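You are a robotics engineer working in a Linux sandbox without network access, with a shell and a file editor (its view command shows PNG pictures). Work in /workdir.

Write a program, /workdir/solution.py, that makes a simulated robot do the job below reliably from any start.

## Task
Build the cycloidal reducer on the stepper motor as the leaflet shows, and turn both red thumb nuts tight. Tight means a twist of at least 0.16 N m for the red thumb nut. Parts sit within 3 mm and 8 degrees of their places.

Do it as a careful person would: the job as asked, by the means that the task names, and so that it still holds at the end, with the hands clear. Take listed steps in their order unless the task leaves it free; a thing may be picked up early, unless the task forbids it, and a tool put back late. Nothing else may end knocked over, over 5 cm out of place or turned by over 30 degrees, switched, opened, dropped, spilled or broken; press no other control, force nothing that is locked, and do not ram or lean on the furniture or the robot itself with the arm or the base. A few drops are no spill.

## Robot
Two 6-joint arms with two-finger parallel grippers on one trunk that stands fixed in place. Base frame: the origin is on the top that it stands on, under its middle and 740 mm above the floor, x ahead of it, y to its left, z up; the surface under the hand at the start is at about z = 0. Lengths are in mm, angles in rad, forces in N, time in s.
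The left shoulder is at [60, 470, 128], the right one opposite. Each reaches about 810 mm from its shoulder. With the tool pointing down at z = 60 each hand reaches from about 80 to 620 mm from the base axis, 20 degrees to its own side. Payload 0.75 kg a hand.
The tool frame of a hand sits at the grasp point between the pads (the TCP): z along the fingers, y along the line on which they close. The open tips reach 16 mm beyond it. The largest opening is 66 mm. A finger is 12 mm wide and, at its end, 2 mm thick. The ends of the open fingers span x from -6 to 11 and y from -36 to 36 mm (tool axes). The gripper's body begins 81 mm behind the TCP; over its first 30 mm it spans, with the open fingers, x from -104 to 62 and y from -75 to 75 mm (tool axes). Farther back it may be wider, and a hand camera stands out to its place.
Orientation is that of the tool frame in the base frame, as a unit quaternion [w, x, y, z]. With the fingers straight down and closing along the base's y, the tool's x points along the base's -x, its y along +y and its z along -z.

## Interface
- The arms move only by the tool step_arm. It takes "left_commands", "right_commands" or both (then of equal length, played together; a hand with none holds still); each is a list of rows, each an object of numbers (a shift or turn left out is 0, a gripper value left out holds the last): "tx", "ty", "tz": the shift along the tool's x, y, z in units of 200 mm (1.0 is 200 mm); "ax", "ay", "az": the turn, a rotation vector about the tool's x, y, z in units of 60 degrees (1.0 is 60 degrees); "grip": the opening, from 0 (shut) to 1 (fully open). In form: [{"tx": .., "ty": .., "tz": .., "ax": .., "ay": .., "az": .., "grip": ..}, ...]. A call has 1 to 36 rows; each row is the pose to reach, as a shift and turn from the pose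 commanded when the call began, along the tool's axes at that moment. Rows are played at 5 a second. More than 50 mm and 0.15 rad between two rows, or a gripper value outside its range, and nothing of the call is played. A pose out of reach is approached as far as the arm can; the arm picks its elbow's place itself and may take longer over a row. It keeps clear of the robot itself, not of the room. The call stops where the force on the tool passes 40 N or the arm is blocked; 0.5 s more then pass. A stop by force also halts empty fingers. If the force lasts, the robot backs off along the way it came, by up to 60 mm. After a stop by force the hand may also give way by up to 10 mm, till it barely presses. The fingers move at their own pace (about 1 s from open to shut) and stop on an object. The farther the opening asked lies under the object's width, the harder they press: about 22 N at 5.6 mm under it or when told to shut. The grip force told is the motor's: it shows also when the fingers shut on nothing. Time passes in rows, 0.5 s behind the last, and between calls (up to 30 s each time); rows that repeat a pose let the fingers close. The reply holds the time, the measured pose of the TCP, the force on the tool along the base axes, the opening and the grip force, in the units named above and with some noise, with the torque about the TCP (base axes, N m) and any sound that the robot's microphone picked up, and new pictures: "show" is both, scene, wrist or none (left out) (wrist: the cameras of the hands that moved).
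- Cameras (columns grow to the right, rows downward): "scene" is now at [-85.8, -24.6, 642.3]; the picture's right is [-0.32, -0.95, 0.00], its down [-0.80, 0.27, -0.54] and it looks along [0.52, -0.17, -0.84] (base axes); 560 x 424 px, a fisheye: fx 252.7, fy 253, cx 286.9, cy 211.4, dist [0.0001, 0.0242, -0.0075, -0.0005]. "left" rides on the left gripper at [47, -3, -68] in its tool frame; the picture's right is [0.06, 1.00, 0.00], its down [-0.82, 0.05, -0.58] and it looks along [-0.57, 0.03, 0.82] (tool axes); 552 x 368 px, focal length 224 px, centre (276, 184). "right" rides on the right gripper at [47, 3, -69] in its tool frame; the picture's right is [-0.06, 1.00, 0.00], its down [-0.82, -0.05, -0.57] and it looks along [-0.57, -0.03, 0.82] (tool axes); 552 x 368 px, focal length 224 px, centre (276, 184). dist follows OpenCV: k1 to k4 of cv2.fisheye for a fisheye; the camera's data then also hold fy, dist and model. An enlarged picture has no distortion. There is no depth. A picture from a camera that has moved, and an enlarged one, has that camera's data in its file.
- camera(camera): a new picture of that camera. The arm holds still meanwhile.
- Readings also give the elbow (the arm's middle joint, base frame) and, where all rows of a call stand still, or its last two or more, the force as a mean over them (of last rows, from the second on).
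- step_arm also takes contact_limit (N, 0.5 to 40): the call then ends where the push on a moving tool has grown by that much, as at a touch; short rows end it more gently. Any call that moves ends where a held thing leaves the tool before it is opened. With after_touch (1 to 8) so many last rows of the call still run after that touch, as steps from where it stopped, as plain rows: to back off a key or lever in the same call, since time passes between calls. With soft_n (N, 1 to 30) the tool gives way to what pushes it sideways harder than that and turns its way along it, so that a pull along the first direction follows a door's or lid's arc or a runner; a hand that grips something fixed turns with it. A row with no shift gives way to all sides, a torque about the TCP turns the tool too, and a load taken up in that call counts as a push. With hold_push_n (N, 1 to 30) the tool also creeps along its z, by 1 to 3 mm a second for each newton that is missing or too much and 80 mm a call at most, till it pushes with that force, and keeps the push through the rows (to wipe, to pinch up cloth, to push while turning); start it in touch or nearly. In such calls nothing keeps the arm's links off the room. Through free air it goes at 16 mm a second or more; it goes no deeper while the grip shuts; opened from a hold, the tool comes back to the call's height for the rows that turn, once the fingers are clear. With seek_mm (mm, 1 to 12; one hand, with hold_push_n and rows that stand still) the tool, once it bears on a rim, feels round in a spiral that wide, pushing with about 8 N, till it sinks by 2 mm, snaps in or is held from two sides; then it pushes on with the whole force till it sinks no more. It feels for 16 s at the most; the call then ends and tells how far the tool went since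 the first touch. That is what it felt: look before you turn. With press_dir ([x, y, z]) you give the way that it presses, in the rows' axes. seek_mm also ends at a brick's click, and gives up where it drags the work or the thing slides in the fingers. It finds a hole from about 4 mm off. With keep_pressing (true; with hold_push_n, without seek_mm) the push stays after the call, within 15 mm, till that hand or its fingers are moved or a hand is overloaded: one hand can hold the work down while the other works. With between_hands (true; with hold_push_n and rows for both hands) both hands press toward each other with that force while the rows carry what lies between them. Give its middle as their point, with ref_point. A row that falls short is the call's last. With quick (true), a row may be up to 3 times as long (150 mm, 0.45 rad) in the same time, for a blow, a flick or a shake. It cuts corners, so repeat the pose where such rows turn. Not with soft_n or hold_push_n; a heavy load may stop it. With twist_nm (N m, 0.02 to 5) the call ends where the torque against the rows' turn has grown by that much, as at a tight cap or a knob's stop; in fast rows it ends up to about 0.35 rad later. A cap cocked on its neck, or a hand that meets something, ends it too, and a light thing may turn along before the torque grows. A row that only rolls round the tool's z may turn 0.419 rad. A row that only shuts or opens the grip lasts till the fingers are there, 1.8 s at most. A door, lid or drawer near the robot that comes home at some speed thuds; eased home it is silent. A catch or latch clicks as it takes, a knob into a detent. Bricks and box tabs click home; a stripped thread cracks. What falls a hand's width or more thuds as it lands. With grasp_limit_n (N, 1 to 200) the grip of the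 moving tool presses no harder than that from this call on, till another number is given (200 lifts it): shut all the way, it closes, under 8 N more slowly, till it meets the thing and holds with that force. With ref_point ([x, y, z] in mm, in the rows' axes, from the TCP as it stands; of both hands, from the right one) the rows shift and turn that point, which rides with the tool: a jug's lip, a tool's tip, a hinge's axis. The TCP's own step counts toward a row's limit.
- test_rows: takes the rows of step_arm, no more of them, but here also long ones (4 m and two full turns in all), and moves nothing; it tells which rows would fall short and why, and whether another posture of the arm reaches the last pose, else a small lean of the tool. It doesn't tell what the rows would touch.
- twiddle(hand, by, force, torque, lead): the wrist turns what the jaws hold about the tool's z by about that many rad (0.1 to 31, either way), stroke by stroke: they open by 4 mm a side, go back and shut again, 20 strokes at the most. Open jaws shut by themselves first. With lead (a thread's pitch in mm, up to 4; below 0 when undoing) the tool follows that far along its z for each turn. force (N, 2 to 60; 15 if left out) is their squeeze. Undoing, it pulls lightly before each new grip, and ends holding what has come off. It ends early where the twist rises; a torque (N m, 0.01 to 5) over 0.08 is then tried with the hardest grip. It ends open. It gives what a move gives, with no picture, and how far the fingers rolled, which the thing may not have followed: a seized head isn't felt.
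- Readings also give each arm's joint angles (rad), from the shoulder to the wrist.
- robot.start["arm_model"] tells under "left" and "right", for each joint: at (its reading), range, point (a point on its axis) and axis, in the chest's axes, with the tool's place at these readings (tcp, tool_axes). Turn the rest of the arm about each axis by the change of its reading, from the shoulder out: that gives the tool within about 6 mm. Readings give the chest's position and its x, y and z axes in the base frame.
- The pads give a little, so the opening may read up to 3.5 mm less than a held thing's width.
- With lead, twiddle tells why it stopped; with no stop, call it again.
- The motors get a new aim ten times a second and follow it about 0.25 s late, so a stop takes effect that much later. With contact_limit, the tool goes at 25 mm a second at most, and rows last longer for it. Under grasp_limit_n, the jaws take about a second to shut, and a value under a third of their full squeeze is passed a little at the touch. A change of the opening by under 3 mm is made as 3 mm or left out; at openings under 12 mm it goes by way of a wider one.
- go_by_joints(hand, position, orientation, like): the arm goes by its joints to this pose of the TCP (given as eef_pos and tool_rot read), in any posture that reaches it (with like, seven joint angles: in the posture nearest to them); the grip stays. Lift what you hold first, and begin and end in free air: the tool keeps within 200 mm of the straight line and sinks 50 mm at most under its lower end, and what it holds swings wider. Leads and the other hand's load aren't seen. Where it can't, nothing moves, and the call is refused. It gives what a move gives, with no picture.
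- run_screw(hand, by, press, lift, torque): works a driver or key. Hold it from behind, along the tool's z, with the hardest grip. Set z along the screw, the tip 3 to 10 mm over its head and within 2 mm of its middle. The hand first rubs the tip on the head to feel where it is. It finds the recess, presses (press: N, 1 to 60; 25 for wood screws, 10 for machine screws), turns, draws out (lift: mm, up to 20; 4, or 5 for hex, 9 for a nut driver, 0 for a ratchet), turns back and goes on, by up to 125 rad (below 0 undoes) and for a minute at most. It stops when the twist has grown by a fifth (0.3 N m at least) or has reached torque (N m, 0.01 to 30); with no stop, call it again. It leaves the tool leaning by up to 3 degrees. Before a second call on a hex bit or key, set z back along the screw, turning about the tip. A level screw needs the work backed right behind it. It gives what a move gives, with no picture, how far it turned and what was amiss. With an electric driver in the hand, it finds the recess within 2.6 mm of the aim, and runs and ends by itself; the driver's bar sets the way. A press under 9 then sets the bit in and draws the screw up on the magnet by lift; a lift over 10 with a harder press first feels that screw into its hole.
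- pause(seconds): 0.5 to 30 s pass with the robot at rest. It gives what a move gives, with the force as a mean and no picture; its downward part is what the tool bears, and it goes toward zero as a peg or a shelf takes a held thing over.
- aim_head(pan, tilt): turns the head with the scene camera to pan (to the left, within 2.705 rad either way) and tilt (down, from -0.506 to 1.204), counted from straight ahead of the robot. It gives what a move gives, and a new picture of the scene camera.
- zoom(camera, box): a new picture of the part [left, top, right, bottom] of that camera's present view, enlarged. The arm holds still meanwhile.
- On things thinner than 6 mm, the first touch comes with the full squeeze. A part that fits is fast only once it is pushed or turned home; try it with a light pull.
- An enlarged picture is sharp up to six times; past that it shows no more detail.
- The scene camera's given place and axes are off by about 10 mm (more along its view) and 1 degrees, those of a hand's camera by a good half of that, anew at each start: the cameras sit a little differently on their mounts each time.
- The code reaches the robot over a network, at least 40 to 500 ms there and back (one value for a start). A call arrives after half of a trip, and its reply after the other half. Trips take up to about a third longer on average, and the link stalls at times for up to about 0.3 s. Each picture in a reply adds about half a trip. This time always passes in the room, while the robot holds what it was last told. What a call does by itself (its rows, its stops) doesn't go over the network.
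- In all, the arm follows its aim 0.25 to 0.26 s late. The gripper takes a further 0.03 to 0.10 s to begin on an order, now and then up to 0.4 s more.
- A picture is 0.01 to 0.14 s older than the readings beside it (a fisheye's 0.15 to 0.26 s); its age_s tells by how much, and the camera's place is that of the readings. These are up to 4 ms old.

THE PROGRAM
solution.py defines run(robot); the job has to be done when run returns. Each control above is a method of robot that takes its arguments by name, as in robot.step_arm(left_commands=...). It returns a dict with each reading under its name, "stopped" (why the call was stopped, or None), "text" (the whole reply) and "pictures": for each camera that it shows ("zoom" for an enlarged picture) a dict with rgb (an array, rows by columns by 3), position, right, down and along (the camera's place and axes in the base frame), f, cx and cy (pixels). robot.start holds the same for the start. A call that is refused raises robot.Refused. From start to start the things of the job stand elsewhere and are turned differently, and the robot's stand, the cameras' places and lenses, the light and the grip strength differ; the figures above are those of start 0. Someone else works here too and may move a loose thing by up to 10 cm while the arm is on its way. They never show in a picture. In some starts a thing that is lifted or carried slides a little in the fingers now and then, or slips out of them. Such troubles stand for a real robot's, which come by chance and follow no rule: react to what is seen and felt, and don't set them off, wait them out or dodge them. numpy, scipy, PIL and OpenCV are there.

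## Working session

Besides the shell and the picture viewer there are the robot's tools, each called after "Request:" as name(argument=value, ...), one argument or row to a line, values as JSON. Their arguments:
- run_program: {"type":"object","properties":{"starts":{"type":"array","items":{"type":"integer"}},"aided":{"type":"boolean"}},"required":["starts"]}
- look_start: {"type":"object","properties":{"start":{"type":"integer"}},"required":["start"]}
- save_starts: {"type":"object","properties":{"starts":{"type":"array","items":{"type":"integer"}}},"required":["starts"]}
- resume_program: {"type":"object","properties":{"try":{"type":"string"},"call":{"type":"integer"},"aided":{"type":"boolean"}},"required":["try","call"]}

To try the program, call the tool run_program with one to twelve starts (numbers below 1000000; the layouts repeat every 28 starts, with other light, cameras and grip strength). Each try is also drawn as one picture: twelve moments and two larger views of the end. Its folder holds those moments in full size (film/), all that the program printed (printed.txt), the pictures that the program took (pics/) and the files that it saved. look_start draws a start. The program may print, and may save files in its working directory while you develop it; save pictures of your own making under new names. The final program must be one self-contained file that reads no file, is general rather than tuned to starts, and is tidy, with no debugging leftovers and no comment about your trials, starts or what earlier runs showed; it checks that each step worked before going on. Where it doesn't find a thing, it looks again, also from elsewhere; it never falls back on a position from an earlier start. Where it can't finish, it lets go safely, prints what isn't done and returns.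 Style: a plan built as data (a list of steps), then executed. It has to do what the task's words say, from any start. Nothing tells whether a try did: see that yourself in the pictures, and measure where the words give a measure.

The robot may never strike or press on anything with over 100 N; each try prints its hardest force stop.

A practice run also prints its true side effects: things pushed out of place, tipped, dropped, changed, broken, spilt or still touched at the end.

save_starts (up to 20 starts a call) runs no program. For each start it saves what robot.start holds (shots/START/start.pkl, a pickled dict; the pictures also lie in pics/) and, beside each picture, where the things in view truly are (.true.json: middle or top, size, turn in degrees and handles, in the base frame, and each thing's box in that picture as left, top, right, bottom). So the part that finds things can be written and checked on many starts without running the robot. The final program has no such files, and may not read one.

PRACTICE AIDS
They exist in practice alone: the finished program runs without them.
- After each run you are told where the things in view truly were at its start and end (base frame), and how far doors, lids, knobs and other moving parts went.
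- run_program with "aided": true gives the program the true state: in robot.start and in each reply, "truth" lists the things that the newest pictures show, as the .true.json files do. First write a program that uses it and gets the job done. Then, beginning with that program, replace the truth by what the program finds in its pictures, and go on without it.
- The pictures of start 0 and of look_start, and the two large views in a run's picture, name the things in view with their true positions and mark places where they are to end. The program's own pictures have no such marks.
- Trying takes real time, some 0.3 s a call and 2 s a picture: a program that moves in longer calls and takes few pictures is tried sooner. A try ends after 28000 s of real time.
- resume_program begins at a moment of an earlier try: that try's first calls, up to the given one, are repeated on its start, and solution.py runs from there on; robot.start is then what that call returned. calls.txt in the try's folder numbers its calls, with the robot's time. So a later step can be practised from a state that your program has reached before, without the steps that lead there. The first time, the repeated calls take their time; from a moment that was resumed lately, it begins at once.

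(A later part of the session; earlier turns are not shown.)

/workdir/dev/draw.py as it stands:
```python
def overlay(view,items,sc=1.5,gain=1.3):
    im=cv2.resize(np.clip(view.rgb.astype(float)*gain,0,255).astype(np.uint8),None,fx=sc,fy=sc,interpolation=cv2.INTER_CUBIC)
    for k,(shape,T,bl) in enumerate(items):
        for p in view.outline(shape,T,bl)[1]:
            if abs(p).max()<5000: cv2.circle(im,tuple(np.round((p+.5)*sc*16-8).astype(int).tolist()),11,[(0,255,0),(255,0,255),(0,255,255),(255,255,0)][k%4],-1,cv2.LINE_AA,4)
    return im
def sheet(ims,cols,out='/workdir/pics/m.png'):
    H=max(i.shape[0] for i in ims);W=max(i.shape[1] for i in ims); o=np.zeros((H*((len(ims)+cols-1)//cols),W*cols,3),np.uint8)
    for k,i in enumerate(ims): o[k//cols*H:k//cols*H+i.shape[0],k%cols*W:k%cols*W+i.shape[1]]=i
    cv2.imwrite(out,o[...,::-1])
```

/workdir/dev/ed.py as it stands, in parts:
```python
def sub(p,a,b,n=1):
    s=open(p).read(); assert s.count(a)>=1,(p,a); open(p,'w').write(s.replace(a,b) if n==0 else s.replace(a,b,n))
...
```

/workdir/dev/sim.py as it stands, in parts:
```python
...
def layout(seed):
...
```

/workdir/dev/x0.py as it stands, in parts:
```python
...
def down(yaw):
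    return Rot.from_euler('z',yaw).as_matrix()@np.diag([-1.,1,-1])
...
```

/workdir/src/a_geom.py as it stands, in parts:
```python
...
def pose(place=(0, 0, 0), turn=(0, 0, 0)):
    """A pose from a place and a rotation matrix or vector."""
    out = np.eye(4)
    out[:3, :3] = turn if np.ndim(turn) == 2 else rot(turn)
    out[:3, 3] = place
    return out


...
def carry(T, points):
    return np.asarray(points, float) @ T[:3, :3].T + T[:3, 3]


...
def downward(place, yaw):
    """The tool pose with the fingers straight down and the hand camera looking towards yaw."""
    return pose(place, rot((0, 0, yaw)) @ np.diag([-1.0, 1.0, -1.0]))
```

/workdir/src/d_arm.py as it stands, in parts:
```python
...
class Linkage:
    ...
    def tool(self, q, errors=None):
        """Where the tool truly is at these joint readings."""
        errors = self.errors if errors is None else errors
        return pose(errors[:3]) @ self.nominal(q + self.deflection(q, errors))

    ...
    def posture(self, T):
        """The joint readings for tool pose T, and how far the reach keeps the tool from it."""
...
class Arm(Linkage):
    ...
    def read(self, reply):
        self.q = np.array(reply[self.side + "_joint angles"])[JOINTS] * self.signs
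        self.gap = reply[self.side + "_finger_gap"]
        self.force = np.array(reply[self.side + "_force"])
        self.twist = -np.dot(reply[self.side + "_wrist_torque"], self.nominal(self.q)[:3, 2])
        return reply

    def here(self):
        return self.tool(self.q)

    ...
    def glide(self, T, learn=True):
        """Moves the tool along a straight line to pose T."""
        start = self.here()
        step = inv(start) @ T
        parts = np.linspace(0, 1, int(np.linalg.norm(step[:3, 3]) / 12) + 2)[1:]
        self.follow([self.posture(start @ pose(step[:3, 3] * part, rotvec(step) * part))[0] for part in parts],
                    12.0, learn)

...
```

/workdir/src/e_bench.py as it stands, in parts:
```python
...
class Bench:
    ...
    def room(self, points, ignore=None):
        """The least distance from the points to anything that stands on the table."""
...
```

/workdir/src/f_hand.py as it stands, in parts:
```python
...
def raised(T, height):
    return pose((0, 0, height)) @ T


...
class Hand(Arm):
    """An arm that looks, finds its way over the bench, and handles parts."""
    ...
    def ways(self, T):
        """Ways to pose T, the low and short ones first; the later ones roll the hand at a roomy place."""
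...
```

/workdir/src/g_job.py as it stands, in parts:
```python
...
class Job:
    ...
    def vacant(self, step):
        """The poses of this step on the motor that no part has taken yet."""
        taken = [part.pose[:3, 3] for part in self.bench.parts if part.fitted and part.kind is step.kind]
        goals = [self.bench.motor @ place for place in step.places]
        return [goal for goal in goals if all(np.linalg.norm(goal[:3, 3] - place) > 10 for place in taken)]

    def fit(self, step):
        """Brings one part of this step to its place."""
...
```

```bash
cd /workdir && cat src/f_hand.py
```

```text
# ---------------------------------------------------------------- hands

FIT_FLOOR = np.diag(np.square([0.5, 0.5, 0.5, 0.003, 0.003, 0.003]))
PICK_SLACK, RELEASE_SLACK = 14.0, 8.0       # how much wider than a part the fingers open
PAD_MIDDLE = 2.5
LEVERS = np.array([500, 500, 400, 200, 200, 100])       # mm that the hand moves for a rad of each joint
PITCH, FULL_ROLL, TIGHT = 1.0, 2.75, 0.16   # of the studs; of a stroke, to either side; N m
FEELERS = ((0, 0), (1.4, 0), (2.0, 0.02), (2.0, -0.02), (2.6, 0.04), (2.6, -0.04), (3.2, 0.065), (3.2, -0.065))


def raised(T, height):
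    return pose((0, 0, height)) @ T


def clasp(kind, T, yaw, lean=0.0):
    """The tool pose that takes a part which stands at pose T."""
    return downward(carry(T, (0, 0, kind.hold)), yaw) @ pose(turn=(0, -lean, 0)) @ pose((-PAD_MIDDLE, 0, -TIP_REACH))


class Hand(Arm):
    """An arm that looks, finds its way over the bench, and handles parts."""

    def __init__(self, robot, side, bench):
        super().__init__(robot, side)
        self.bench = bench
        self.rest = downward(self.shoulder * (0, 0.87, 0) + (290, 0, 270), 0)
        self.part, self.grasp = None, None          # what it holds, and that part's pose in the tool's frame

    # -- finding the way

    def reaches(self, T):
        return self.posture(T)[1] < 0.1

    def body(self):
        if self.part is None:
            return hand_points(max(self.opening, self.gap))
        return np.vstack([hand_points(self.part.kind.width), carry(self.grasp, self.part.kind.points)])

    def clear(self, way):
        """Whether the hand keeps its distance on a way through these postures; over the ends less has to do."""
        def probe(q):
            points = carry(self.tool(q), body)
            return points[0, :2], min(self.bench.room(points, self.part), points[:, 2].min())

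        body = self.body()
        ends = [probe(self.q), probe(way[-1])]
        for a, b in zip([self.q] + way, way):
            for q in np.linspace(a, b, int(abs(b - a) @ LEVERS / 14) + 2)[1:]:
                place, room = probe(q)
                if room < min(14, *(least - 1.5 + 0.15 * max(np.linalg.norm(place - end) - 10, 0) for end, least in ends)):
                    return False
        return True

    def ways(self, T):
        """Ways to pose T, the low and short ones first; the later ones roll the hand at a roomy place."""
        start, goal = self.here(), self.posture(T)[0]
        yield [goal]
        for place in (None, (230, 0), (230, self.shoulder[1] / 3), (280, self.shoulder[1] / 2)):
            for height in (130, 150, 170, 195, 230):
                up, over = (self.posture(raised(P, max(0, height - P[2, 3])))[0] for P in (start, T))
                hubs = [np.r_[self.posture(downward((*place, height + 20), 0))[0][:5], q[5]] for q in (up, over) if place]
                yield [up, *hubs, over, goal]

    def travel(self, T):
        """Goes to pose T, or as near as the arm reaches, by the first way that is clear."""
        self.regain_step()
        way = next(filter(self.clear, self.ways(T)), None)
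        if way is None:
            raise Trouble("the %s hand finds no clear way" % self.side)
        self.follow(way, pace=22.0 if self.part else 35.0)

    def park(self):
        if np.linalg.norm(self.here()[:3, 3] - self.rest[:3, 3]) > 40:
            self.travel(self.rest)

    def settle(self, T, within=1.5):
        """Glides to pose T, again if the joints leave the tool too far from it."""
        for _ in range(4):
            self.glide(T)
            if np.linalg.norm(self.here()[:3, 3] - T[:3, 3]) < within:
                break

    # -- looking

    def look(self):
        view = View(self.robot.camera(camera=self.side)["pictures"][self.side])
        view.pose = self.eye()
        return view

    def closer(self, view, kind, T, margin=4):
        """An enlarged picture of a part at pose T; view is the hand's present picture."""
        rim = ring(kind.radius + margin, 8)
        box = view.box(carry(T, np.vstack([np.c_[rim, np.full(8, z)] for z in (0, kind.height)])), 1.5)
        if kind is NUTS or min(box[2] - box[0], box[3] - box[1]) < 40 or box[3] - box[1] > 0.7 * view.size[1]:
            return view
        zoom = View(self.robot.zoom(camera=self.side, box=box)["pictures"]["zoom"])
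        zoom.pose = view.pose @ inv(view.given) @ zoom.given
        return zoom

    def measure(self, view, shape, T, subject=None, **search):
        """The fit of a shape near pose T, behind everything but the subject itself."""
        camera, tool = inv(view.pose), self.here()
        if self.part:
            self.part.pose = tool @ self.grasp
        blockers = [(hull, camera @ tool, 1.0) for hull in finger_hulls(self.part.kind.width if self.part else self.gap)]
        blockers += [(part.kind.shape, camera @ part.pose, 1.0) for part in self.bench.parts
                     if part is not subject and np.linalg.norm(part.pose[:3, 3] - T[:3, 3]) < 110]
        if shape is not MOTOR:
            blockers.append((MOTOR, camera @ self.bench.motor, 0.5))
        return view.search(shape, camera @ T, blockers, **search)

    def sight_fingers(self):
        """Learns from the fingertips how the camera sits on the hand."""
        fit = self.look().search(fingertips(self.gap), inv(self.mount()), far=(22, 22, 26),
                                 spread=(9, 9, 9, 0.012, 0.012, 0.012), tries=6)
        note('fingers', self, fit)
        if fit.share < 0.8 or self.learn(lambda errors: vector(inv(fit.T) @ inv(self.mount(errors))),
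                                         4 * fit.covariance + FIT_FLOOR / 4) is None:
            raise Trouble("the %s hand cannot see its fingertips" % self.side)

    def sight_motor(self, view, far=6.0):
        """Learns from the motor where the hand truly is, and returns the motor's pose as seen from there."""
        motor = self.bench.motor
        fit = self.measure(view, MOTOR, motor, far=(far, far, 0.7 * far), tries=3 if far < 20 else 5,
                           spread=(far, far, far, far / 400, far / 400, far / 400))
        note('motor', self, fit, view, MOTOR, motor)
        if fit.share < 0.5 or fit.hits < 40 or self.learn(
                lambda errors: vector(inv(fit.T) @ inv(self.tool(self.q, errors) @ self.mount(errors)) @ motor),
                6 * fit.covariance + FIT_FLOOR) is None:
            raise Trouble("the %s hand cannot make out the motor" % self.side)
        view.pose = self.eye()
        return view.pose @ fit.T

    def sight_part(self, part, far, turn_known=True):
        """Measures a part that stands on the table, which also tells how high the hand is."""
        kind, view = part.kind, self.look()
        turns = (0,) if turn_known or not kind.period else np.arange(0, kind.period, 0.08)
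        for zoomed in (False, True):
            view = self.closer(view, kind, part.pose) if zoomed else view
            fit = self.measure(view, kind.shape, part.pose, part, far=(2, 2, 3) if zoomed else (far, far, 3),
                               turns=turns, spread=(5, 5, 3, 0.005, 0.005, 0.05))
            note('part', self, fit, view, kind.shape, part.pose)
            if fit.share < 0.5:
                self.bench.parts.remove(part)
                raise Trouble("the %s is not where it was" % kind.name)
            if zoomed:
                in_camera = inv(self.eye()) @ view.pose
                self.learn(lambda errors: (self.tool(self.q, errors) @ self.mount(errors) @ in_camera @ fit.T)[2, 3:],
                           np.eye(1) * (4 * fit.covariance[2, 2] + 1.5 ** 2))
                view.pose = self.eye() @ in_camera
            middle = view.ground(view.project(carry(fit.T, kind.middle)), kind.height / 2)
            part.pose = pose(middle * (1, 1, 0), (0, 0, heading(view.pose @ fit.T)))

    def sight_pins(self, part):
        """Looks under the flange's plate from the side, to tell how its pins stand."""
        body, options = hand_points(FULL_GAP), []
        for yaw in np.arange(16) * TURN / 16:
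            T = downward(part.pose[:3, 3] + 10 * UP, yaw) @ pose(turn=(0, -0.6, 0)) @ pose((0, 0, -115))
            sight = np.linspace(part.middle(), carry(T, self.mount()[:3, 3]), 10)
            if self.reaches(T) and self.bench.room(carry(T, body)) > 16:
                options.append((min(self.bench.room(sight, part), 25) - 2 * abs(self.posture(T)[0] - self.q).sum(), T))
        if not options:
            raise Trouble("there is no side view of the flange")
        self.opening = FULL_GAP
        self.travel(max(options, key=lambda option: option[0])[1])
        self.sight_part(part, 14.0, turn_known=False)

    def holds(self):
        return self.part is not None and self.opening == 0 and self.gap > 0.6 * self.part.kind.width

    def sight_load(self, view):
        """Measures how the part lies in the fingers, between which it may have slid or swivelled."""
        kind = self.part.kind
        if not self.holds():
            raise Trouble("the %s is not in the %s hand" % (kind.name, self.side))
        spread = (2, 2, 2, 0.03, 0.03, 1e-4 if kind is FLANGES else 0.03)
        held = self.here() @ self.grasp
        zoom = self.closer(view, kind, held)
        fit = self.measure(zoom, kind.shape, held, self.part, far=(4, 4, 4), spread=spread)
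        note('load', self, fit, zoom, kind.shape, held)
        if fit.share < 0.65:
            tips = pose((PAD_MIDDLE, 0, TIP_REACH))
            swivels = [self.here() @ tips @ pose(turn=(0, angle, 0)) @ inv(tips) @ self.grasp for angle in span(0.72, 0.12)]
            held = view.pose @ max((self.measure(view, kind.shape, T, self.part, far=(8, 8, 10), spread=spread, tries=2)
                                    for T in swivels), key=lambda fit: fit.hits * fit.share).T
            zoom = self.closer(view, kind, held)
            fit = self.measure(zoom, kind.shape, held, self.part, far=(2, 2, 3), spread=spread)
            note('load', self, fit, zoom, kind.shape, held)
        if fit.share < 0.5:
            raise Trouble("the %s cannot be made out in the %s hand" % (kind.name, self.side))
        self.grasp = inv(self.here()) @ zoom.pose @ fit.T

    # -- handling

    def pick(self, part, yaw, lean):
        kind = part.kind
        if kind is FLANGES:
            self.sight_pins(part)
        self.opening = kind.width + PICK_SLACK
        above = kind.height - kind.hold
        self.travel(raised(clasp(kind, part.pose, yaw, lean), above + 28))
        self.sight_part(part, 14.0, turn_known=kind is FLANGES)
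        self.settle(raised(clasp(kind, part.pose, kind.square(part.pose, yaw), lean), above + 6), 2.5)
        self.sight_part(part, 4.0)
        yaw = kind.square(part.pose, yaw)
        for turn in (0, TURN / 24, -TURN / 24) if kind in (DISCS, FLANGES) and not lean else (0,):
            T = clasp(kind, part.pose, yaw + turn, lean)
            if turn:
                if self.gap < 0.935 * kind.width:
                    break
                self.grip(kind.width + RELEASE_SLACK)
            self.settle(T)
            self.grip(0)
            grasp = inv(self.here()) @ part.pose
            grasp[1, 3] -= carry(grasp, (0, 0, kind.hold))[1]
            note('grasp', self, grasp[:3, 3])
        self.part, self.grasp = part, grasp
        self.glide(raised(self.here(), 20))
        self.sight_load(self.look())

    def release(self, slack=RELEASE_SLACK):
        """Opens the fingers and lifts them off the part."""
        part, kind = self.part, self.part.kind
        part.pose = self.here() @ self.grasp
        self.part = None
        self.grip(kind.width + slack)
        self.glide(raised(self.here(), kind.height - kind.hold + 16), learn=False)

    def set_down(self, T):
        """Stands the held part on the table at pose T."""
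        part = self.part
        self.travel(raised(T, 15) @ inv(self.grasp))
        self.sight_load(self.look())
        self.settle(raised(T, 4) @ inv(self.grasp), 2.5)
        self.glide(raised(T, -2) @ inv(self.grasp), learn=False)
        note('down', self, self.foot(T))
        self.release(PICK_SLACK)
        part.pose = pose(part.pose[:3, 3] * (1, 1, 0), (0, 0, heading(part.pose)))

    def foot(self, frame):
        """Where the held part's foot is in this frame."""
        return (inv(frame) @ self.here() @ self.grasp)[:3, 3]

    def sight_both(self, far=3.0):
        """Measures the held part and the motor in one picture; returns the motor's pose."""
        view = self.look()
        motor = self.sight_motor(view, far)
        self.sight_load(view)
        return motor

    def feel(self, place, sink):
        """Sets the held part's foot lightly on this place and feels round until it sinks in."""
        roll = self.q[5]
        for index, (radius, turn) in enumerate(FEELERS):
            circle = place + np.c_[ring(radius, 9), np.zeros(9)]
            targets = [*circle, circle[0], place] if radius else [place]
            self.steer(self.grasp[:3, 3], targets, [roll + turn] * len(targets), 3.5 + 0.4 * index)
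            note('feel', self, index, self.foot(pose(place)))
            if self.foot(pose(place))[2] < -sink:
                return True
        return False

    def seat(self, goal, gates, outward):
        """Lowers the held part to its pose on the motor, and leaves it pushed outward by so much.

        gates are the poses in which it meets a guide.
        """
        def hover(T, height):
            return motor @ raised(T, height) @ inv(self.grasp)

        motor, kind = self.bench.motor, self.part.kind
        self.travel(hover(gates[0], 14))
        motor = self.sight_both(6.0)
        for _ in range(3):
            self.settle(hover(gates[0], 4), 2.0)
            motor = self.sight_both()
            for gate in gates:
                if gate is not gates[0] and self.foot(motor @ gate)[2] > 5:
                    self.glide(hover(gate, 3), learn=False)
                note('gate', self, self.foot(motor @ gate), np.degrees(rotvec(inv(motor @ gate) @ self.here() @ self.grasp)))
                sink = min(2.2, gate[2, 3] - goal[2, 3] - 0.6)
                if self.foot(motor @ gate)[2] > -sink and not self.feel((motor @ gate)[:3, 3], sink):
                    break
            else:
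                if self.foot(motor @ goal)[2] > 1:
                    self.glide(hover(goal @ spin(heading(inv(motor @ goal) @ self.here() @ self.grasp)), -1), learn=False)
                if outward:
                    self.steer(self.grasp[:3, 3], [carry(motor, goal[:3, 3] + outward * unit(goal[:3, 3]))], [self.q[5]])
            motor = self.sight_both()
            foot = self.foot(motor @ goal)
            note('seat', self, foot)
            if np.hypot(*foot[:2]) < (1.2 if kind is NUTS else 2.0) and foot[2] < 3:
                return motor
            self.glide(raised(self.here(), 6 - self.foot(motor @ gates[0])[2]), learn=False)
            motor = self.sight_both()
        raise Trouble("the %s does not go on" % kind.name)

    def roll_to(self, roll, place):
        """Lets go of the nut at this place and rolls the open fingers round it."""
        self.grip(NUTS.width + RELEASE_SLACK)
        self.grasp = pose((PAD_MIDDLE, 0, TIP_REACH + NUTS.hold), (np.pi, 0, 0))
        rolls = np.linspace(self.q[5], roll, int(abs(roll - self.q[5]) / 0.36) + 2)
        for _ in range(4):
            self.steer(self.grasp[:3, 3], [place] * len(rolls), rolls, learn=True)
            if np.linalg.norm(self.foot(pose(place))) < 1.6:
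                break
            rolls = [roll]

    def creep(self, place, count):
        """Rolls on in small steps, and yields the twist that the wrist reads after each."""
        for _ in range(count):
            self.steer(self.grasp[:3, 3], [place], [self.q[5] + 0.045])
            note('twist', self, '%.2f %.2f' % (self.twist, self.q[5]))
            yield self.twist

    def tighten(self, place):
        """Turns the nut with three grips that span one of its flats; returns the best twist beyond the wrist's friction."""
        start = np.clip(self.q[5], -2.0, 1.5)
        self.roll_to(start - 0.3, place)
        friction, twists, best = np.mean(list(self.creep(place, 6))), [0, 0], 0
        for roll in start + np.arange(3) * TURN / 24:
            self.roll_to(roll, place)
            self.grip(0)
            for twist in self.creep(place, 5):
                twists.append(twist - friction)
                best = max(best, np.mean(twists[-3:]))
                if best > 1.5 * TIGHT:
                    return best
        return best

    def run_down(self, place, bottom):
        """Turns the held nut from this place down its stud, stroke by stroke; returns the twist at the end."""
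        twists, pushed = [], False
        for _ in range(200):
            left = place[2] - bottom[2]
            if pushed or self.q[5] > FULL_ROLL - 0.1:
                self.roll_to(-FULL_ROLL, place)
                self.grip(0)
            if not self.holds():
                raise Trouble("the nut has left the %s hand" % self.side)
            gap, rolls = self.gap, np.linspace(self.q[5], min(self.q[5] + (0.7 if left > 0.8 else 0.25), FULL_ROLL), 3)[1:]
            place = place - (rolls[-1] - self.q[5]) * PITCH / TURN * UP * (left > -0.5)
            self.steer(self.grasp[:3, 3], [place] * 2, rolls, 0.7)
            pushed = np.hypot(*self.foot(pose(place))[:2]) > 2.8
            note('stroke', self, '%.2f %.2f left %.2f' % (self.twist, self.q[5], left), self.foot(pose(place)))
            if self.twist > 0.25 or (left < 0.8 and (pushed or abs(self.gap - gap) > 0.45)):
                twists.append(self.tighten(place))
                if twists[-1] > 1.25 * TIGHT or sum(twist > 0.6 * TIGHT for twist in twists) == 3:
                    break
        return max(twists, default=0)
```

```bash
cd /workdir && cat src/g_job.py src/h_plan.py dev/x5.py dev/head.py build.py
```

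```text
# ---------------------------------------------------------------- the job

class Job:
    """Carries out the steps of the plan with both hands."""

    def __init__(self, robot):
        self.robot, self.bench = robot, Bench()
        self.hands = [Hand(robot, side, self.bench) for side in ("left", "right")]

    def take_turn(self, hand):
        """Clears the way for one hand."""
        for other in self.hands:
            if other is not hand:
                other.park()

    def tile(self, view, centre, half):
        """An enlarged picture from the head of a square of the table; view is the head's present picture."""
        box = view.box(centre + grid((-half, half), (-half, half), [0]))
        tile = View(self.robot.zoom(camera="scene", box=box)["pictures"]["zoom"])
        tile.pose = view.pose @ inv(view.given) @ tile.given
        return tile

    def find_motor(self, view):
        """Finds the motor from the head, and corrects the head camera's pose by it."""
        camera, guess = inv(view.pose), pose((300, 0, PLATE_HEIGHT))
        shifts = grid(span(130, 3), span(180, 3), [0])
        guess = pose(shifts[view.scan(MOTOR, camera @ guess, shifts @ camera[:3, :3].T, blur=1.0).argmax()]) @ guess
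        tile = self.tile(view, guess[:3, 3] * (1, 1, 0), 130)
        fit = tile.search(MOTOR, inv(tile.pose) @ guess, far=(12, 12, 25), turns=span(0.2, 0.1),
                          spread=(10, 10, 10, 0.02, 0.02, 0.1))
        note('scene motor %.2f' % fit.share)
        if fit.share < 0.6:
            raise Trouble("the motor is not in sight")
        seen = tile.pose @ fit.T
        self.bench.motor = pose((*seen[:2, 3], PLATE_HEIGHT), (0, 0, heading(seen)))
        self.head_error = self.bench.motor @ inv(seen)
        view.pose = self.head_error @ view.given

    def get_bearings(self):
        """Finds the fixed things, lists the parts, and lets each hand learn its errors."""
        for hand in self.hands:
            hand.jump(hand.posture(hand.rest)[0])
        view = View(self.robot.aim_head(pan=0.0, tilt=1.05)["pictures"]["scene"])
        self.find_motor(view)
        self.bench.find_sheet(self.tile(view, (480, 0, 0), 330))
        self.survey(view)
        for hand in self.hands:
            self.calibrate(hand)

    def survey(self, view):
        """Lists the loose parts anew from the head; those that it does not see are kept while some are missing."""
        bench = self.bench
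        tiles = [self.tile(view, (260, y, 0), 230) for y in (170, -190)]
        if bench.border is None:
            bench.find_border(tiles[0])
        known = [part for part in bench.parts if not part.fitted]
        bench.parts = [part for part in bench.parts if part.fitted]
        for tile in tiles:
            bench.notice(tile, 900)
        bench.notice_cover(tiles)
        for part in known:
            if part.kind in bench.missing() and not bench.knows(part.kind, part.pose[:3, 3]):
                bench.parts.append(part)
        note('parts', None, ' '.join('%s(%d,%d)' % (p.kind.name[:3], *p.pose[:2, 3]) for p in bench.parts if not p.fitted))

    def look_round(self, kind):
        """Looks with the hands for a part that the head does not see, first behind the motor."""
        x, y = self.bench.motor[:2, 3]
        places = [(x + 70, y, 1), (x + 70, y, -1)] + [(px, side * py, side) for side in (1, -1)
                                                      for px, py in ((400, 220), (200, 250), (200, 60))]
        for x, y, side in places:
            hand = self.hands[side < 0]
            self.take_turn(hand)
            hand.travel(downward((x, y, 215), np.arctan2(y - hand.shoulder[1], x - hand.shoulder[0])))
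            view = hand.look()
            self.bench.notice(view, 260)
            self.bench.notice_cover([view])
            note('round', hand, x, y, len(self.bench.loose(kind)))
            if self.bench.loose(kind):
                return
        raise Trouble("no %s is to be seen" % kind.name)

    def calibrate(self, hand):
        self.take_turn(hand)
        hand.sight_fingers()
        motor = self.bench.motor[:3, 3] * (1, 1, 0)
        outward = unit(motor - hand.shoulder * (1, 1, 0))
        bearing = np.arctan2(outward[1], outward[0])
        for turn, height, back, far in ((0, 215, 0, 35.0), (1.4, 185, 30, 14.0), (-1.4, 185, 30, 10.0), (0, 160, 0, 8.0)):
            hand.travel(downward(motor - back * outward + height * UP, bearing + turn))
            view = hand.look()
            hand.sight_motor(view, far)
            self.bench.notice(view, 200)

    def pick_merit(self, hand, part, yaw, lean):
        """How good a way to take the part this is; None if it is impossible."""
        kind = part.kind
        T = clasp(kind, part.pose, yaw, lean)
        if not (hand.reaches(T) and hand.reaches(raised(T, 45))):
            return None
        room = self.bench.room(carry(T, hand_points(kind.width + PICK_SLACK)), part)
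        sight = np.linspace(carry(part.pose, (0, 0, kind.height)), carry(raised(T, 20), hand.mount()[:3, 3]), 8)
        if room < 2:
            return None
        return min(room, 12) + min(self.bench.room(sight, part), 10) / 2 - 25 * abs(lean) - abs(hand.posture(T)[0][5])

    def stance(self, hand, part, grasp, goal, period):
        """The best of the poses like goal in which the hand can leave the part, with its merit."""
        kind, best = part.kind, (None, None)
        body = hand_points(kind.width + RELEASE_SLACK)
        for turn in np.arange(0, TURN - 0.01, period or TURN / 24):
            T = goal @ spin(turn) @ inv(grasp)
            if not (hand.reaches(pose(6 * unit((T[:3, 3] - hand.shoulder) * (1, 1, 0))) @ raised(T, 50)) and hand.reaches(T)):
                continue
            room = self.bench.room(carry(T, body[body[:, 2] < TIP_REACH - 2]), part)
            aside = np.linalg.norm((carry(T, hand.mount()[:3, 3]) - self.bench.motor[:3, 3])[:2])
            merit = min(room, 6) - aside / 15 - max(0, abs(hand.posture(T)[0][5]) - 2.2) * 8
            if kind is NUTS and hand.posture(T)[0][5] > 0.5:
                continue
            if room > 1.5 and (best[0] is None or merit > best[0]):
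                best = (merit, goal @ spin(turn))
        return best

    def choose(self, parts, goals):
        """The best hand, part, grip and goal for bringing one of these parts straight to the motor.

        What only one hand can reach comes first.
        """
        def alone(hand, T):
            return not any(other.reaches(raised(clasp(kind, T, 0), 45)) for other in self.hands if other is not hand)

        kind, options = parts[0].kind, []
        for hand in self.hands:
            ends = None
            for part in parts:
                for yaw in kind.square(part.pose, np.arange(24) * TURN / 24):
                    merit = self.pick_merit(hand, part, yaw, 0.0)
                    if merit is None:
                        continue
                    if kind.period or ends is None:
                        grasp = inv(clasp(kind, part.pose, yaw)) @ part.pose
                        ends = [(self.stance(hand, part, grasp, goal, kind.period)[0], goal) for goal in goals]
                        ends = [(worth + 8 * alone(hand, goal), goal) for worth, goal in ends if worth is not None]
                    options += [(merit + worth + 12 * alone(hand, part.pose), hand, part, yaw, goal) for worth, goal in ends]
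        return max(options, key=lambda option: option[0], default=None)

    def relay(self, parts, goals):
        """Moves one of these parts to a free place from which a hand can bring it straight to the motor."""
        kind = parts[0].kind
        picks = [(self.pick_merit(hand, part, yaw, lean), hand, part, yaw, lean) for hand in self.hands for part in parts
                 for lean in span(0.6, 0.15) for yaw in kind.square(part.pose, np.arange(24) * TURN / 24)]
        picks = sorted((pick for pick in picks if pick[0] is not None), key=lambda pick: -pick[0])
        for _, hand, part, yaw, lean in picks[:12]:
            place, grasp = part.pose, inv(clasp(kind, part.pose, yaw, lean)) @ part.pose
            for spot in self.free_spots(part):
                part.pose = self.stance(hand, part, grasp, spot, 0)[1]
                handy = part.pose is not None and self.choose([part], goals)
                part.pose = place
                if handy:
                    note('relay', hand, kind.name, part.pose[:2, 3], yaw, lean, spot[:2, 3])
                    self.take_turn(hand)
                    hand.pick(part, yaw, lean)
                    return self.put_aside(hand, [spot])
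        raise Trouble("no %s can be reached" % kind.name)

    def free_spots(self, part):
        """Places between the arms with room for the part and a hand, best first."""
        reach = np.hypot(*part.kind.points[:, :2].T).max()
        places = grid(np.arange(120, 400, 15), span(240, 15), [0])
        rooms = np.array([self.bench.room(place[None], part) for place in places]) - reach
        merits = (np.minimum(rooms, 40) - abs(places[:, 1]) / 10 - places[:, 0] / 30
                  - np.maximum(190 - np.hypot(*places[:, :2].T), 0) / 3)
        return [pose(places[index]) for index in np.argsort(-merits) if rooms[index] > 12][:60]

    def vacant(self, step):
        """The poses of this step on the motor that no part has taken yet."""
        taken = [part.pose[:3, 3] for part in self.bench.parts if part.fitted and part.kind is step.kind]
        goals = [self.bench.motor @ place for place in step.places]
        return [goal for goal in goals if all(np.linalg.norm(goal[:3, 3] - place) > 10 for place in taken)]

    def fit(self, step):
        """Brings one part of this step to its place."""
        motor, kind = self.bench.motor, step.kind
        if not self.bench.loose(kind):
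            self.look_round(kind)
        choice = self.choose(self.bench.loose(kind), self.vacant(step))
        if choice is None:
            self.relay(self.bench.loose(kind), self.vacant(step))
            choice = self.choose(self.bench.loose(kind), self.vacant(step))
        if choice is None:
            raise Trouble("no hand can bring the %s to the motor" % kind.name)
        _, hand, part, yaw, goal = choice
        note('choice', hand, kind.name, part.pose[:2, 3], yaw)
        self.take_turn(hand)
        hand.pick(part, yaw, 0.0)
        goal = self.stance(hand, part, hand.grasp, goal, kind.period)[1]
        if goal is None:
            raise Trouble("the %s sits badly in the %s hand" % (kind.name, hand.side))
        goal = inv(motor) @ goal
        offs = {other.kind: other.off for other in self.bench.parts if other.fitted}
        gates = [offs.get(guide, np.eye(4)) @ raised(goal, height - goal[2, 3]) for height, guide in step.gates]
        if kind is NUTS:
            rest = raised(gates[0], -1.4)
            seen = hand.seat(rest, gates, 0)
            note('tight', hand, hand.run_down((seen @ rest)[:3, 3], (seen @ goal)[:3, 3]))
        else:
            hand.seat(goal, gates, step.outward)
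        hand.release()
        part.pose, part.fitted = motor @ goal, True
        view = hand.look()
        seen = hand.sight_motor(view)
        view = hand.closer(view, kind, seen @ goal)
        fit = hand.measure(view, kind.shape, seen @ goal, part, far=(3, 3, 5),
                           spread=(2, 2, 3, 0.02, 0.02, 1e-4 if kind is FLANGES else 0.05))
        note('check', hand, fit, view, kind.shape, seen @ goal)
        lies = inv(seen) @ view.pose @ fit.T
        note('radial', hand, '%.2f' % (np.hypot(*lies[:2, 3]) - np.hypot(*goal[:2, 3])))
        part.off = pose((*carry(lies, (0, 0, kind.height))[:2], goal[2, 3]), (0, 0, heading(lies))) @ inv(goal)

    def put_aside(self, hand, wishes=()):
        """Stands the held part on the first of these places that suits, else on any free one."""
        for spot in [*wishes, *self.free_spots(hand.part)]:
            T = self.stance(hand, hand.part, hand.grasp, spot, 0)[1]
            if T is not None:
                return hand.set_down(T)
        raise Trouble("there is no room for the %s" % hand.part.kind.name)

    def recover(self):
        """Empties and parks both hands, and looks where the parts are now."""
        for hand in self.hands:
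            hand.regain_step()
            if not hand.holds():
                self.bench.parts = [part for part in self.bench.parts if part is not hand.part]
                hand.part = None
                hand.grip(max(hand.gap, 20))
            if hand.here()[2, 3] < 150:
                hand.glide(raised(hand.here(), min(150 - hand.here()[2, 3], 45)), learn=False)
            if hand.part:
                hand.sight_load(hand.look())
                self.put_aside(hand)
            hand.park()
        view = View(self.robot.camera(camera="scene")["pictures"]["scene"])
        view.pose = self.head_error @ view.given
        self.survey(view)
        note('world')

    def attempt(self, action, *arguments):
        for _ in range(3):
            try:
                return action(*arguments)
            except Trouble as trouble:
                note('TROUBLE', None, trouble)
                self.recover()
        raise Trouble("giving up")


# ---------------------------------------------------------------- the plan

# places: the parts' poses on the motor; gates: the heights of a part's foot at which it meets a guide, each with
# the kind of part that this guide belongs to; outward: how hard a part with play is left pushed away from the shaft.
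Step = namedtuple("Step", "text kind places gates outward", defaults=[0.0])

PLAN = [
    Step("slide the seven rollers onto the pins", ROLLERS, [pose((*pin, 0)) for pin in PINS], [(PIN_TOP, None)], 1.5),
    Step("set the lobed disc on the cam", DISCS, [pose((CAM_OFFSET, 0, 0), (0, 0, TURN / 12))],
         [(SHAFT_TOP, None), (CAM_TOP, None), (16, None)]),
    Step("set the output flange's pins into the disc", FLANGES, [pose((0, 0, 3), (0, 0, TURN / 12))],
         [(17, None), (9.8, DISCS)]),
    Step("lay the cover over the flange and the studs", COVERS, [pose((0, 0, 26))],
         [(50, FLANGES), (46, FLANGES), (STUD_TOP, None)]),
    Step("turn both red thumb nuts tight", NUTS, [pose((*post, 30)) for post in POSTS], [(STUD_TOP, None)]),
]
def run(robot):
    robot=Spy(robot)
    try:
        if 'RESUME' in globals():
            robot.start=pickle.loads(RESUME[2]); job=Job(robot); restore(job,RESUME[1])
        else:
            job=Job(robot); job.get_bearings()
        for step in PLAN:
            while job.vacant(step):
                checkpoint(job,sum(p.fitted for p in job.bench.parts)); job.attempt(job.fit,step)
        job.take_turn(None)
    except Exception:
        import traceback; print(traceback.format_exc()[-300:])
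    save()

import pickle, time
np.set_printoptions(precision=2,suppress=True,linewidth=200)
LOG=[]; SPY=[None]; FITS=[]; _out=open('log.txt','w')
def say(*a):
    print('[%d]'%SPY[0].n,*a,file=_out,flush=True)
def truth(shape):
    names=[k.name for k in KINDS if k.shape is shape and k.period]
    if shape is MOTOR: names=['lobed disc','output flange']
    return ' '.join('T:%s%d/%d'%(t['name'][0],t['yaw'],t['tilt']) for t in (LOG[-1][2].get('truth') or []) if t['name'] in names and (shape is not MOTOR or t['centre'][2]>60))
STATES={}
def checkpoint(job,k):
    b=job.bench
    STATES[k]=(SPY[0].n,pickle.dumps(dict(motor=b.motor,sheet=b.sheet,border=b.border,head=job.head_error,parts=[(KINDS.index(p.kind),p.pose,p.fitted,p.off) for p in b.parts],
        hands=[{n:v for n,v in h.__dict__.items() if n not in('robot','bench','part')} for h in job.hands])))
    say('CHECKPOINT',k); pickle.dump(STATES,open('states.pkl','wb'))
def restore(job,blob):
    d=pickle.loads(blob); b=job.bench; b.motor,b.sheet,b.border,job.head_error=d['motor'],d['sheet'],d['border'],d['head']
    for k,T,f,*o in d['parts']: p=Part(KINDS[k],T); p.fitted=f; p.off=o[0] if o else np.eye(4); b.parts.append(p)
    for h,v in zip(job.hands,d['hands']): h.__dict__.update(v)
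def note(tag,hand=None,*a):
    if tag=='world':
        T={(t['name'],)+tuple(int(v) for v in t['centre'])+(t.get('tilt'),) for l in LOG[-3:] for t in (l[2].get('truth') or []) if t['name'] in [k.name for k in KINDS]}
        return say('world',' '.join('%s(%d,%d,%d/%s)'%(t[0][:3],*t[1:]) for t in sorted(T)))
    if a and isinstance(a[0],Fit):
        f=a[0]; s='%.2f %d'%(f.share,f.hits)
        if len(a)>1:
            view,shape,T=a[1:4]; d=vector(inv(T)@view.pose@f.T); s+=' f%d d %s %s sd %s'%(view.f,d[:3],np.degrees(d[3:]),np.sqrt(np.diag(f.covariance))[:3])
            FITS.append(dict(n=SPY[0].n,tag=tag,side=hand.side,pic=view.picture,pose=view.pose,T=f.T,prior=T,shape=[k for k,v in globals().items() if v is shape][0],tool=hand.here(),gap=hand.gap,q=hand.q,blockers=[(b if isinstance(b,Hull) else [k for k,v in globals().items() if v is b][0],B,m) and (b.planes if isinstance(b,Hull) else [k for k,v in globals().items() if v is b][0],B,m) for b,B,m in getattr(view,'blockers',[])]))
            if tag=='load': g=inv(hand.here())@view.pose@f.T; s+=' in-hand %s axis %s'%(g[:3,3],np.degrees(g[:2,2]))
        say(hand.side[0],tag,s,truth(a[2]) if len(a)>1 else '')
    elif hand is not None: say(hand.side[0],tag,*a,'F',hand.force,'gap',hand.gap)
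    else: say(tag,*a)
_search=View.search
def _s(self,shape,T,blockers=(),**k):
    self.blockers=blockers; return _search(self,shape,T,blockers,**k)
View.search=_s
class Spy:
    def __init__(s,robot):
        s._r=robot; s.start=robot.start; s.Refused=robot.Refused; s.n=0; LOG.append(('start',{},robot.start)); SPY[0]=s
    def __getattr__(s,name):
        def call(**kw):
            r=getattr(s._r,name)(**kw); s.n+=1; LOG.append((name,kw,{k:v for k,v in r.items() if k!='pictures'}))
            for p in r.get('pictures',{}).values(): p['call']=s.n
            if r.get('stopped'): say('%s STOPPED: %s'%(name,r['stopped']))
            extra=[l for l in r.get('text','').split('\n') if l and not l.startswith(('t:','left','right','chest','head'))]
            if extra and name not in('camera','zoom','aim_head'): say(name,'TEXT',' | '.join(extra)[:400])
            return r
        return call
def save():
    pickle.dump((FITS,LOG),open('log.pkl','wb'))
import glob,sys
t=''.join(open(f).read() for f in sorted(glob.glob('src/*.py')))
for f in sys.argv[1:]: t+=open(f).read()
open('solution.py','w').write(t.rstrip('\n')+'\n')
compile(t,'solution.py','exec')
```

```bash
cd /workdir && cat dev/sim.py dev/ed.py dev/st.py dev/lg.sh dev/resume.py dev/show.py; ls runs | tail -12
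```

```text
# kinematic dry run of the planner on random layouts:  sim.py first count
exec(open('/workdir/dev/lib.py').read())
import traceback
START=pickle.load(open(glob.glob('/workdir/runs/016_*/log.pkl')[0],'rb'))[1][0][2]
EV=[]
def note(tag,hand=None,*a):
    if tag=='relay': EV.append('~%s%s(%d,%d)l%.2f>(%d,%d)'%(hand.side[0],a[0][:3],*a[1],a[3],*a[4]))
class R: start=START; Refused=KeyError
def follow(self,corners,pace=0,learn=0): self.q=np.array(corners[-1]); self.gap=self.opening if self.opening else self.gap
Arm.follow=follow; Arm.regain_step=lambda s:None
def grip(self,o): self.opening=o; self.gap=o or 20
Arm.grip=grip
Hand.look=lambda s:None; Hand.sight_part=lambda *a,**k:None; Hand.sight_load=lambda *a:None
Hand.sight_motor=lambda s,*a:s.bench.motor; Hand.feel=lambda s,place,sink:(s.steer(s.grasp[:3,3],[place],[s.q[5]],3),True)[1]
Hand.run_down=lambda *a:0.3; Hand.closer=lambda s,*a:type('V',(),dict(pose=np.eye(4)))
Hand.measure=lambda s,v,sh,T,*a,**k:Fit(T,1,100,np.eye(6))
def layout(seed):
    r=np.random.default_rng(seed); job=Job(R); b=job.bench
    mx,my=r.choice([280,330]),r.choice([-80,-30,20]); b.motor=pose((mx,my,60)); b.border=np.array([0,my+320.+r.uniform(0,10)])
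    b.sheet=pose((mx+r.uniform(170,220),r.uniform(-60,60),0),(0,0,r.uniform(-.09,.09)))@pose(turn=(0,SHEET_LEAN,0))
    for kind in KINDS[::-1]:
        for _ in range(kind.count):
            while 1:
                T=pose((r.uniform(60,480),r.uniform(-360,325),0),(0,0,r.uniform(0,7) if kind.period else 0)); p=T[:3,3]; pts=carry(T,kind.points)
                d=min(np.hypot(p[0]-60,p[1]-s*470) for s in(1,-1))
                if 172<d<600 and np.hypot(*p[:2])>130 and b.room(pts)>18 and b.beyond_line(pts).max()<-15 and carry(inv(b.sheet),pts)[:,0].max()<-25: break
            b.parts.append(Part(kind,T))
    for h in job.hands: h.q=h.posture(h.rest)[0]; h.gap=66
    return job
if __name__=='__main__':
  for seed in range(int(sys.argv[1]),int(sys.argv[1])+int(sys.argv[2])):
    job=layout(seed); EV.clear(); t=time.time(); res='ok'
    try:
        for step in PLAN:
            while job.vacant(step): job.fit(step)
        job.take_turn(None)
    except Trouble as e: res='FAIL %s %s @%s'%(e,[p.pose[:2,3].round().tolist() for p in job.bench.loose(step.kind)],[f.name for f in traceback.extract_tb(e.__traceback__)][1:])
    if res!='ok' or len(sys.argv)>3: print(seed,job.bench.motor[:2,3],res,'%.0fs'%(time.time()-t),' '.join(EV),flush=True)
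    else: print(seed,'ok%d'%len(EV),end='; ',flush=True)
def sub(p,a,b,n=1):
    s=open(p).read(); assert s.count(a)>=1,(p,a); open(p,'w').write(s.replace(a,b) if n==0 else s.replace(a,b,n))
def cut(p,a,b,new):
    s=open(p).read(); i=s.index(a); j=s.index(b,i) if b else len(s); open(p,'w').write(s[:i]+new+s[j:])
A,B,C,D,E,F,G=['/workdir/src/%s.py'%n for n in 'a_geom b_shapes c_vision d_arm e_bench f_hand g_job'.split()]
# st.py RUN : compact statistics per start
import sys,glob,re,pickle,numpy as np
for d in sorted(glob.glob('/workdir/runs/%03d_*'%int(sys.argv[1])),key=lambda d:int(d.split('start')[1])):
    L=open(d+'/log.txt').read().split('\n'); out=[]; low={}
    for l in L:
        w=l.split()
        if len(w)<3: continue
        if w[2]=='choice': out.append(' '+w[1]+w[3][:3]+':')
        elif w[2]=='relay': out.append(' ~')
        elif w[2]=='gate': out.append('_')
        elif w[2]=='feel': out[-1]=w[3]
        elif w[2]=='seat': out.append('.')
        elif w[2]=='tight': out.append('T%.2f'%float(w[3]))
        elif w[1]=='TROUBLE': out.append(' !!')
        elif w[2] in('motor','part','load','check','fingers'):
            try: low.setdefault(w[2],[]).append(float(w[3]))
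            except ValueError: pass
    try:
        LOG=pickle.load(open(d+'/log.pkl','rb'))[1]; g=[np.percentile([r[2].get(s+'_grasp_force',0) for r in LOG],97) for s in('left','right')]
    except Exception: g=[0,0]
    print(d.split('/')[-1],''.join(out),'| grip %.0f %.0f'%tuple(g),' '.join('%s%.2f'%(k[0],min(v)) for k,v in low.items()))
#!/bin/bash
# lg.sh RUN regex  -> filtered log
grep -E "$2" /workdir/runs/$(printf %03d $1)_*/log.txt -h | sed -E 's/ sd \[[^]]*\]//; s/ +/ /g; s/\[ /[/g' | cut -c1-${3:-150}
# resume.py RUN STEP -> dev/_r.py ; prints call number (relative to that run's own first call if it was a resume)
import sys,glob,pickle
d=glob.glob('/workdir/runs/%03d_*'%int(sys.argv[1]))[0]; k=int(sys.argv[2])
n,blob=pickle.load(open(d+'/states.pkl','rb'))[k]; L=pickle.load(open(d+'/log.pkl','rb'))[1]
st=dict(L[0][2])
if 'arm_model' not in st or len(sys.argv)>3:
    st=dict(pickle.load(open(glob.glob('/workdir/runs/%03d_*/log.pkl'%int(sys.argv[3]))[0],'rb'))[1][0][2])
st['pictures']={c:{**p,'rgb':p['rgb'][:4,:4].copy()} for c,p in st['pictures'].items()}
total=len(open(d+'/calls.txt').read().strip().split('\n')); base=int(open(d+'/calls.txt').read().strip().split('\n')[-1].split()[0])-(len(L)-1)
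open('/workdir/dev/_r.py','w').write('RESUME=(%d,%r,%r)\n'%(k,blob,pickle.dumps(st))); print(d,'call',n+base)
exec(open('/workdir/dev/lib.py').read())
def load(run):
    F,LOG=pickle.load(open(glob.glob('/workdir/runs/%03d_*/log.pkl'%int(run))[0] if str(run).isdigit() else '/workdir/runs/%s/log.pkl'%run,'rb'))
    for f in F:
        f['view']=View(f['pic']); f['view'].pose=f['pose']; bl=[]
        for b,B,m in f['blockers']:
            if not isinstance(b,str): h=Hull.__new__(Hull); h.planes=b; b=h
            else: b=globals()[b]
            bl.append((b,B,m))
        f['bl']=bl; f['S']=globals()[f['shape']]
    return F,LOG
if __name__=='__main__' and len(sys.argv)>2 and sys.argv[0].endswith('show.py'):
    F,LOG=load(sys.argv[1]); ims=[]
    for a in sys.argv[2:]:
        for f in F:
            if str(f['n'])==a.rstrip('r'):
                im=overlay(f['view'],[] if a.endswith('r') else [(f['S'],f['T'],f['bl'])],1,1.5); cv2.putText(im,'%d %s'%(f['n'],f['tag']),(4,16),0,.55,(255,255,0),1); ims.append(im)
    sheet(ims,3 if len(ims)>4 else 2)
016_start9
017_start9
018_start9
019_start9
020_start9
021_start9
022_start9
023_start9
024_start0
024_start1
024_start2
024_start3
```

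View /workdir/start0/pics/000_scene.png

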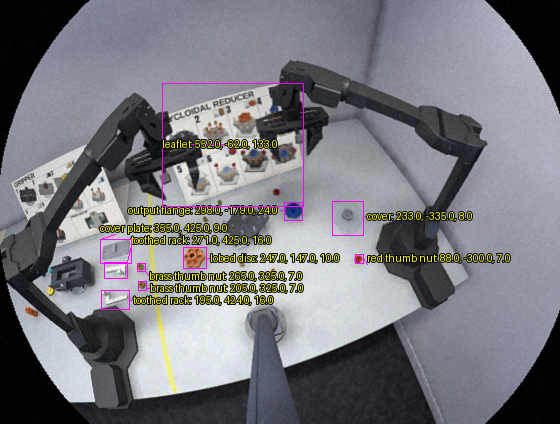

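```bash
cd /workdir && cat dev/lib.py | head -40; cat > dev/t22.py <<'E'
import sys; sys.argv=['x']
exec(open('/workdir/dev/sim.py').read().split("if __name__")[0])
job=layout(15)
print([(p.kind.name[:3],p.pose[:2,3].round().tolist()) for p in job.bench.parts])
tr=Hand.travel
def travel(s,T):
    try: tr(s,T)
    except Trouble:
        print(s.side,s.part.kind.name,'from',s.here()[:3,3],s.q.round(2),'to',T[:3,3],s.posture(T))
        body=s.body()
        for way in list(s.ways(T))[::3]:
            out=[]
            for a,b in zip([s.q]+way,way):
                out.append(min((round(s.bench.room(carry(s.tool(q),body),s.part),1),s.tool(q)[:3,3].round().tolist()) for q in np.linspace(a,b,20)))
            print(out)
        raise
Hand.travel=travel
try:
    for step in PLAN:
        while job.vacant(step): job.fit(step)
except Trouble as e: print(e)
E
python3 dev/t22.py
```

```text
import glob,pickle,sys,json,time
for _f in sorted(glob.glob('/workdir/src/*.py')): exec(compile(open(_f).read(),_f,'exec'))
np.set_printoptions(precision=2,suppress=True,linewidth=200)
exec(open('/workdir/dev/draw.py').read())
def loadpic(path):
    d=json.load(open(path[:-4]+'.json')); d['rgb']=cv2.imread(path)[...,::-1].copy(); return d
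[('red', [121.0, 132.0]), ('red', [205.0, -47.0]), ('cov', [381.0, 177.0]), ('out', [307.0, -190.0]), ('lob', [164.0, -115.0]), ('rol', [169.0, -222.0]), ('rol', [77.0, -125.0]), ('rol', [257.0, -74.0]), ('rol', [438.0, -299.0]), ('rol', [322.0, -121.0]), ('rol', [71.0, 170.0]), ('rol', [237.0, 309.0])]
left roller from [ 70.91 167.    42.  ] [-1.54  0.02  2.21 -0.    0.91  0.04] to [370.5  20.  113.9] (array([-0.97,  0.74,  0.81,  0.  ,  1.59, -0.97]), np.float64(0.0))
[(np.float64(-2.9), [335.0, 15.0, 111.0])]
[(np.float64(6.3), [71.0, 157.0, 114.0]), (np.float64(9.6), [71.0, 162.0, 170.0]), (np.float64(14.0), [370.0, 20.0, 114.0])]
[(np.float64(10.6), [71.0, 164.0, 83.0]), (np.float64(7.3), [126.0, 80.0, 152.0]), (np.float64(56.1), [230.0, 0.0, 150.0]), (np.float64(16.7), [356.0, 15.0, 133.0]), (np.float64(14.0), [370.0, 20.0, 114.0])]
[(np.float64(2.9), [71.0, 152.0, 136.0]), (np.float64(3.7), [119.0, 83.0, 218.0]), (np.float64(88.6), [230.0, 0.0, 215.0]), (np.float64(75.1), [366.0, 27.0, 195.0]), (np.float64(14.0), [370.0, 20.0, 114.0])]
[(np.float64(9.4), [71.0, 162.0, 97.0]), (np.float64(13.0), [71.0, 167.0, 150.0]), (np.float64(98.2), [230.0, 157.0, 170.0]), (np.float64(34.1), [370.0, 20.0, 150.0]), (np.float64(14.0), [370.0, 20.0, 114.0])]
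[(np.float64(-0.6), [72.0, 146.0, 147.0]), (np.float64(5.1), [71.0, 155.0, 230.0]), (np.float64(130.1), [230.0, 157.0, 250.0]), (np.float64(110.1), [355.0, 42.0, 230.0]), (np.float64(14.0), [370.0, 20.0, 114.0])]
[(np.float64(6.3), [71.0, 157.0, 114.0]), (np.float64(9.6), [71.0, 162.0, 170.0]), (np.float64(127.6), [280.0, 235.0, 190.0]), (np.float64(54.1), [370.0, 20.0, 170.0]), (np.float64(14.0), [370.0, 20.0, 114.0])]
the left hand finds no clear way
```

```bash
cd /workdir && cat > /tmp/e.py <<'E'
exec(open('dev/ed.py').read())
sub(F,'''                up, over = (self.posture(raised(P, max(0, height - P[2, 3])))[0] for P in (start, T))
                hubs = [np.r_[self.posture(downward((*place, height + 20), 0))[0][:5], q[5]] for q in (up, over) if place]
                yield [up, *hubs, over, goal]
''','''                up, down = ([self.posture(raised(P, rise))[0] for rise in np.linspace(0, max(0, height - P[2, 3]), 4)]
                            for P in (start, T))
                hubs = [np.r_[self.posture(downward((*place, height + 20), 0))[0][:5], end[-1][5]] for end in (up, down) if place]
                yield up[1:] + hubs + down[::-1]
''')
sub(F,'''        start, goal = self.here(), self.posture(T)[0]
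        yield [goal]
''','''        start = self.here()
        yield [self.posture(T)[0]]
''')
E
python3 /tmp/e.py && time python3 dev/sim.py 10 12 && python3 build.py dev/head.py dev/x5.py
```

```text
10 ok4; 11 ok5; 12 ok5; 13 ok3; 14 ok1; 15 ok2; 16 ok3; 17 ok4; 18 ok4; 19 ok2; 20 ok4; 21 ok2; 
real	1m28.766s
user	1m28.882s
sys	0m0.072s
```

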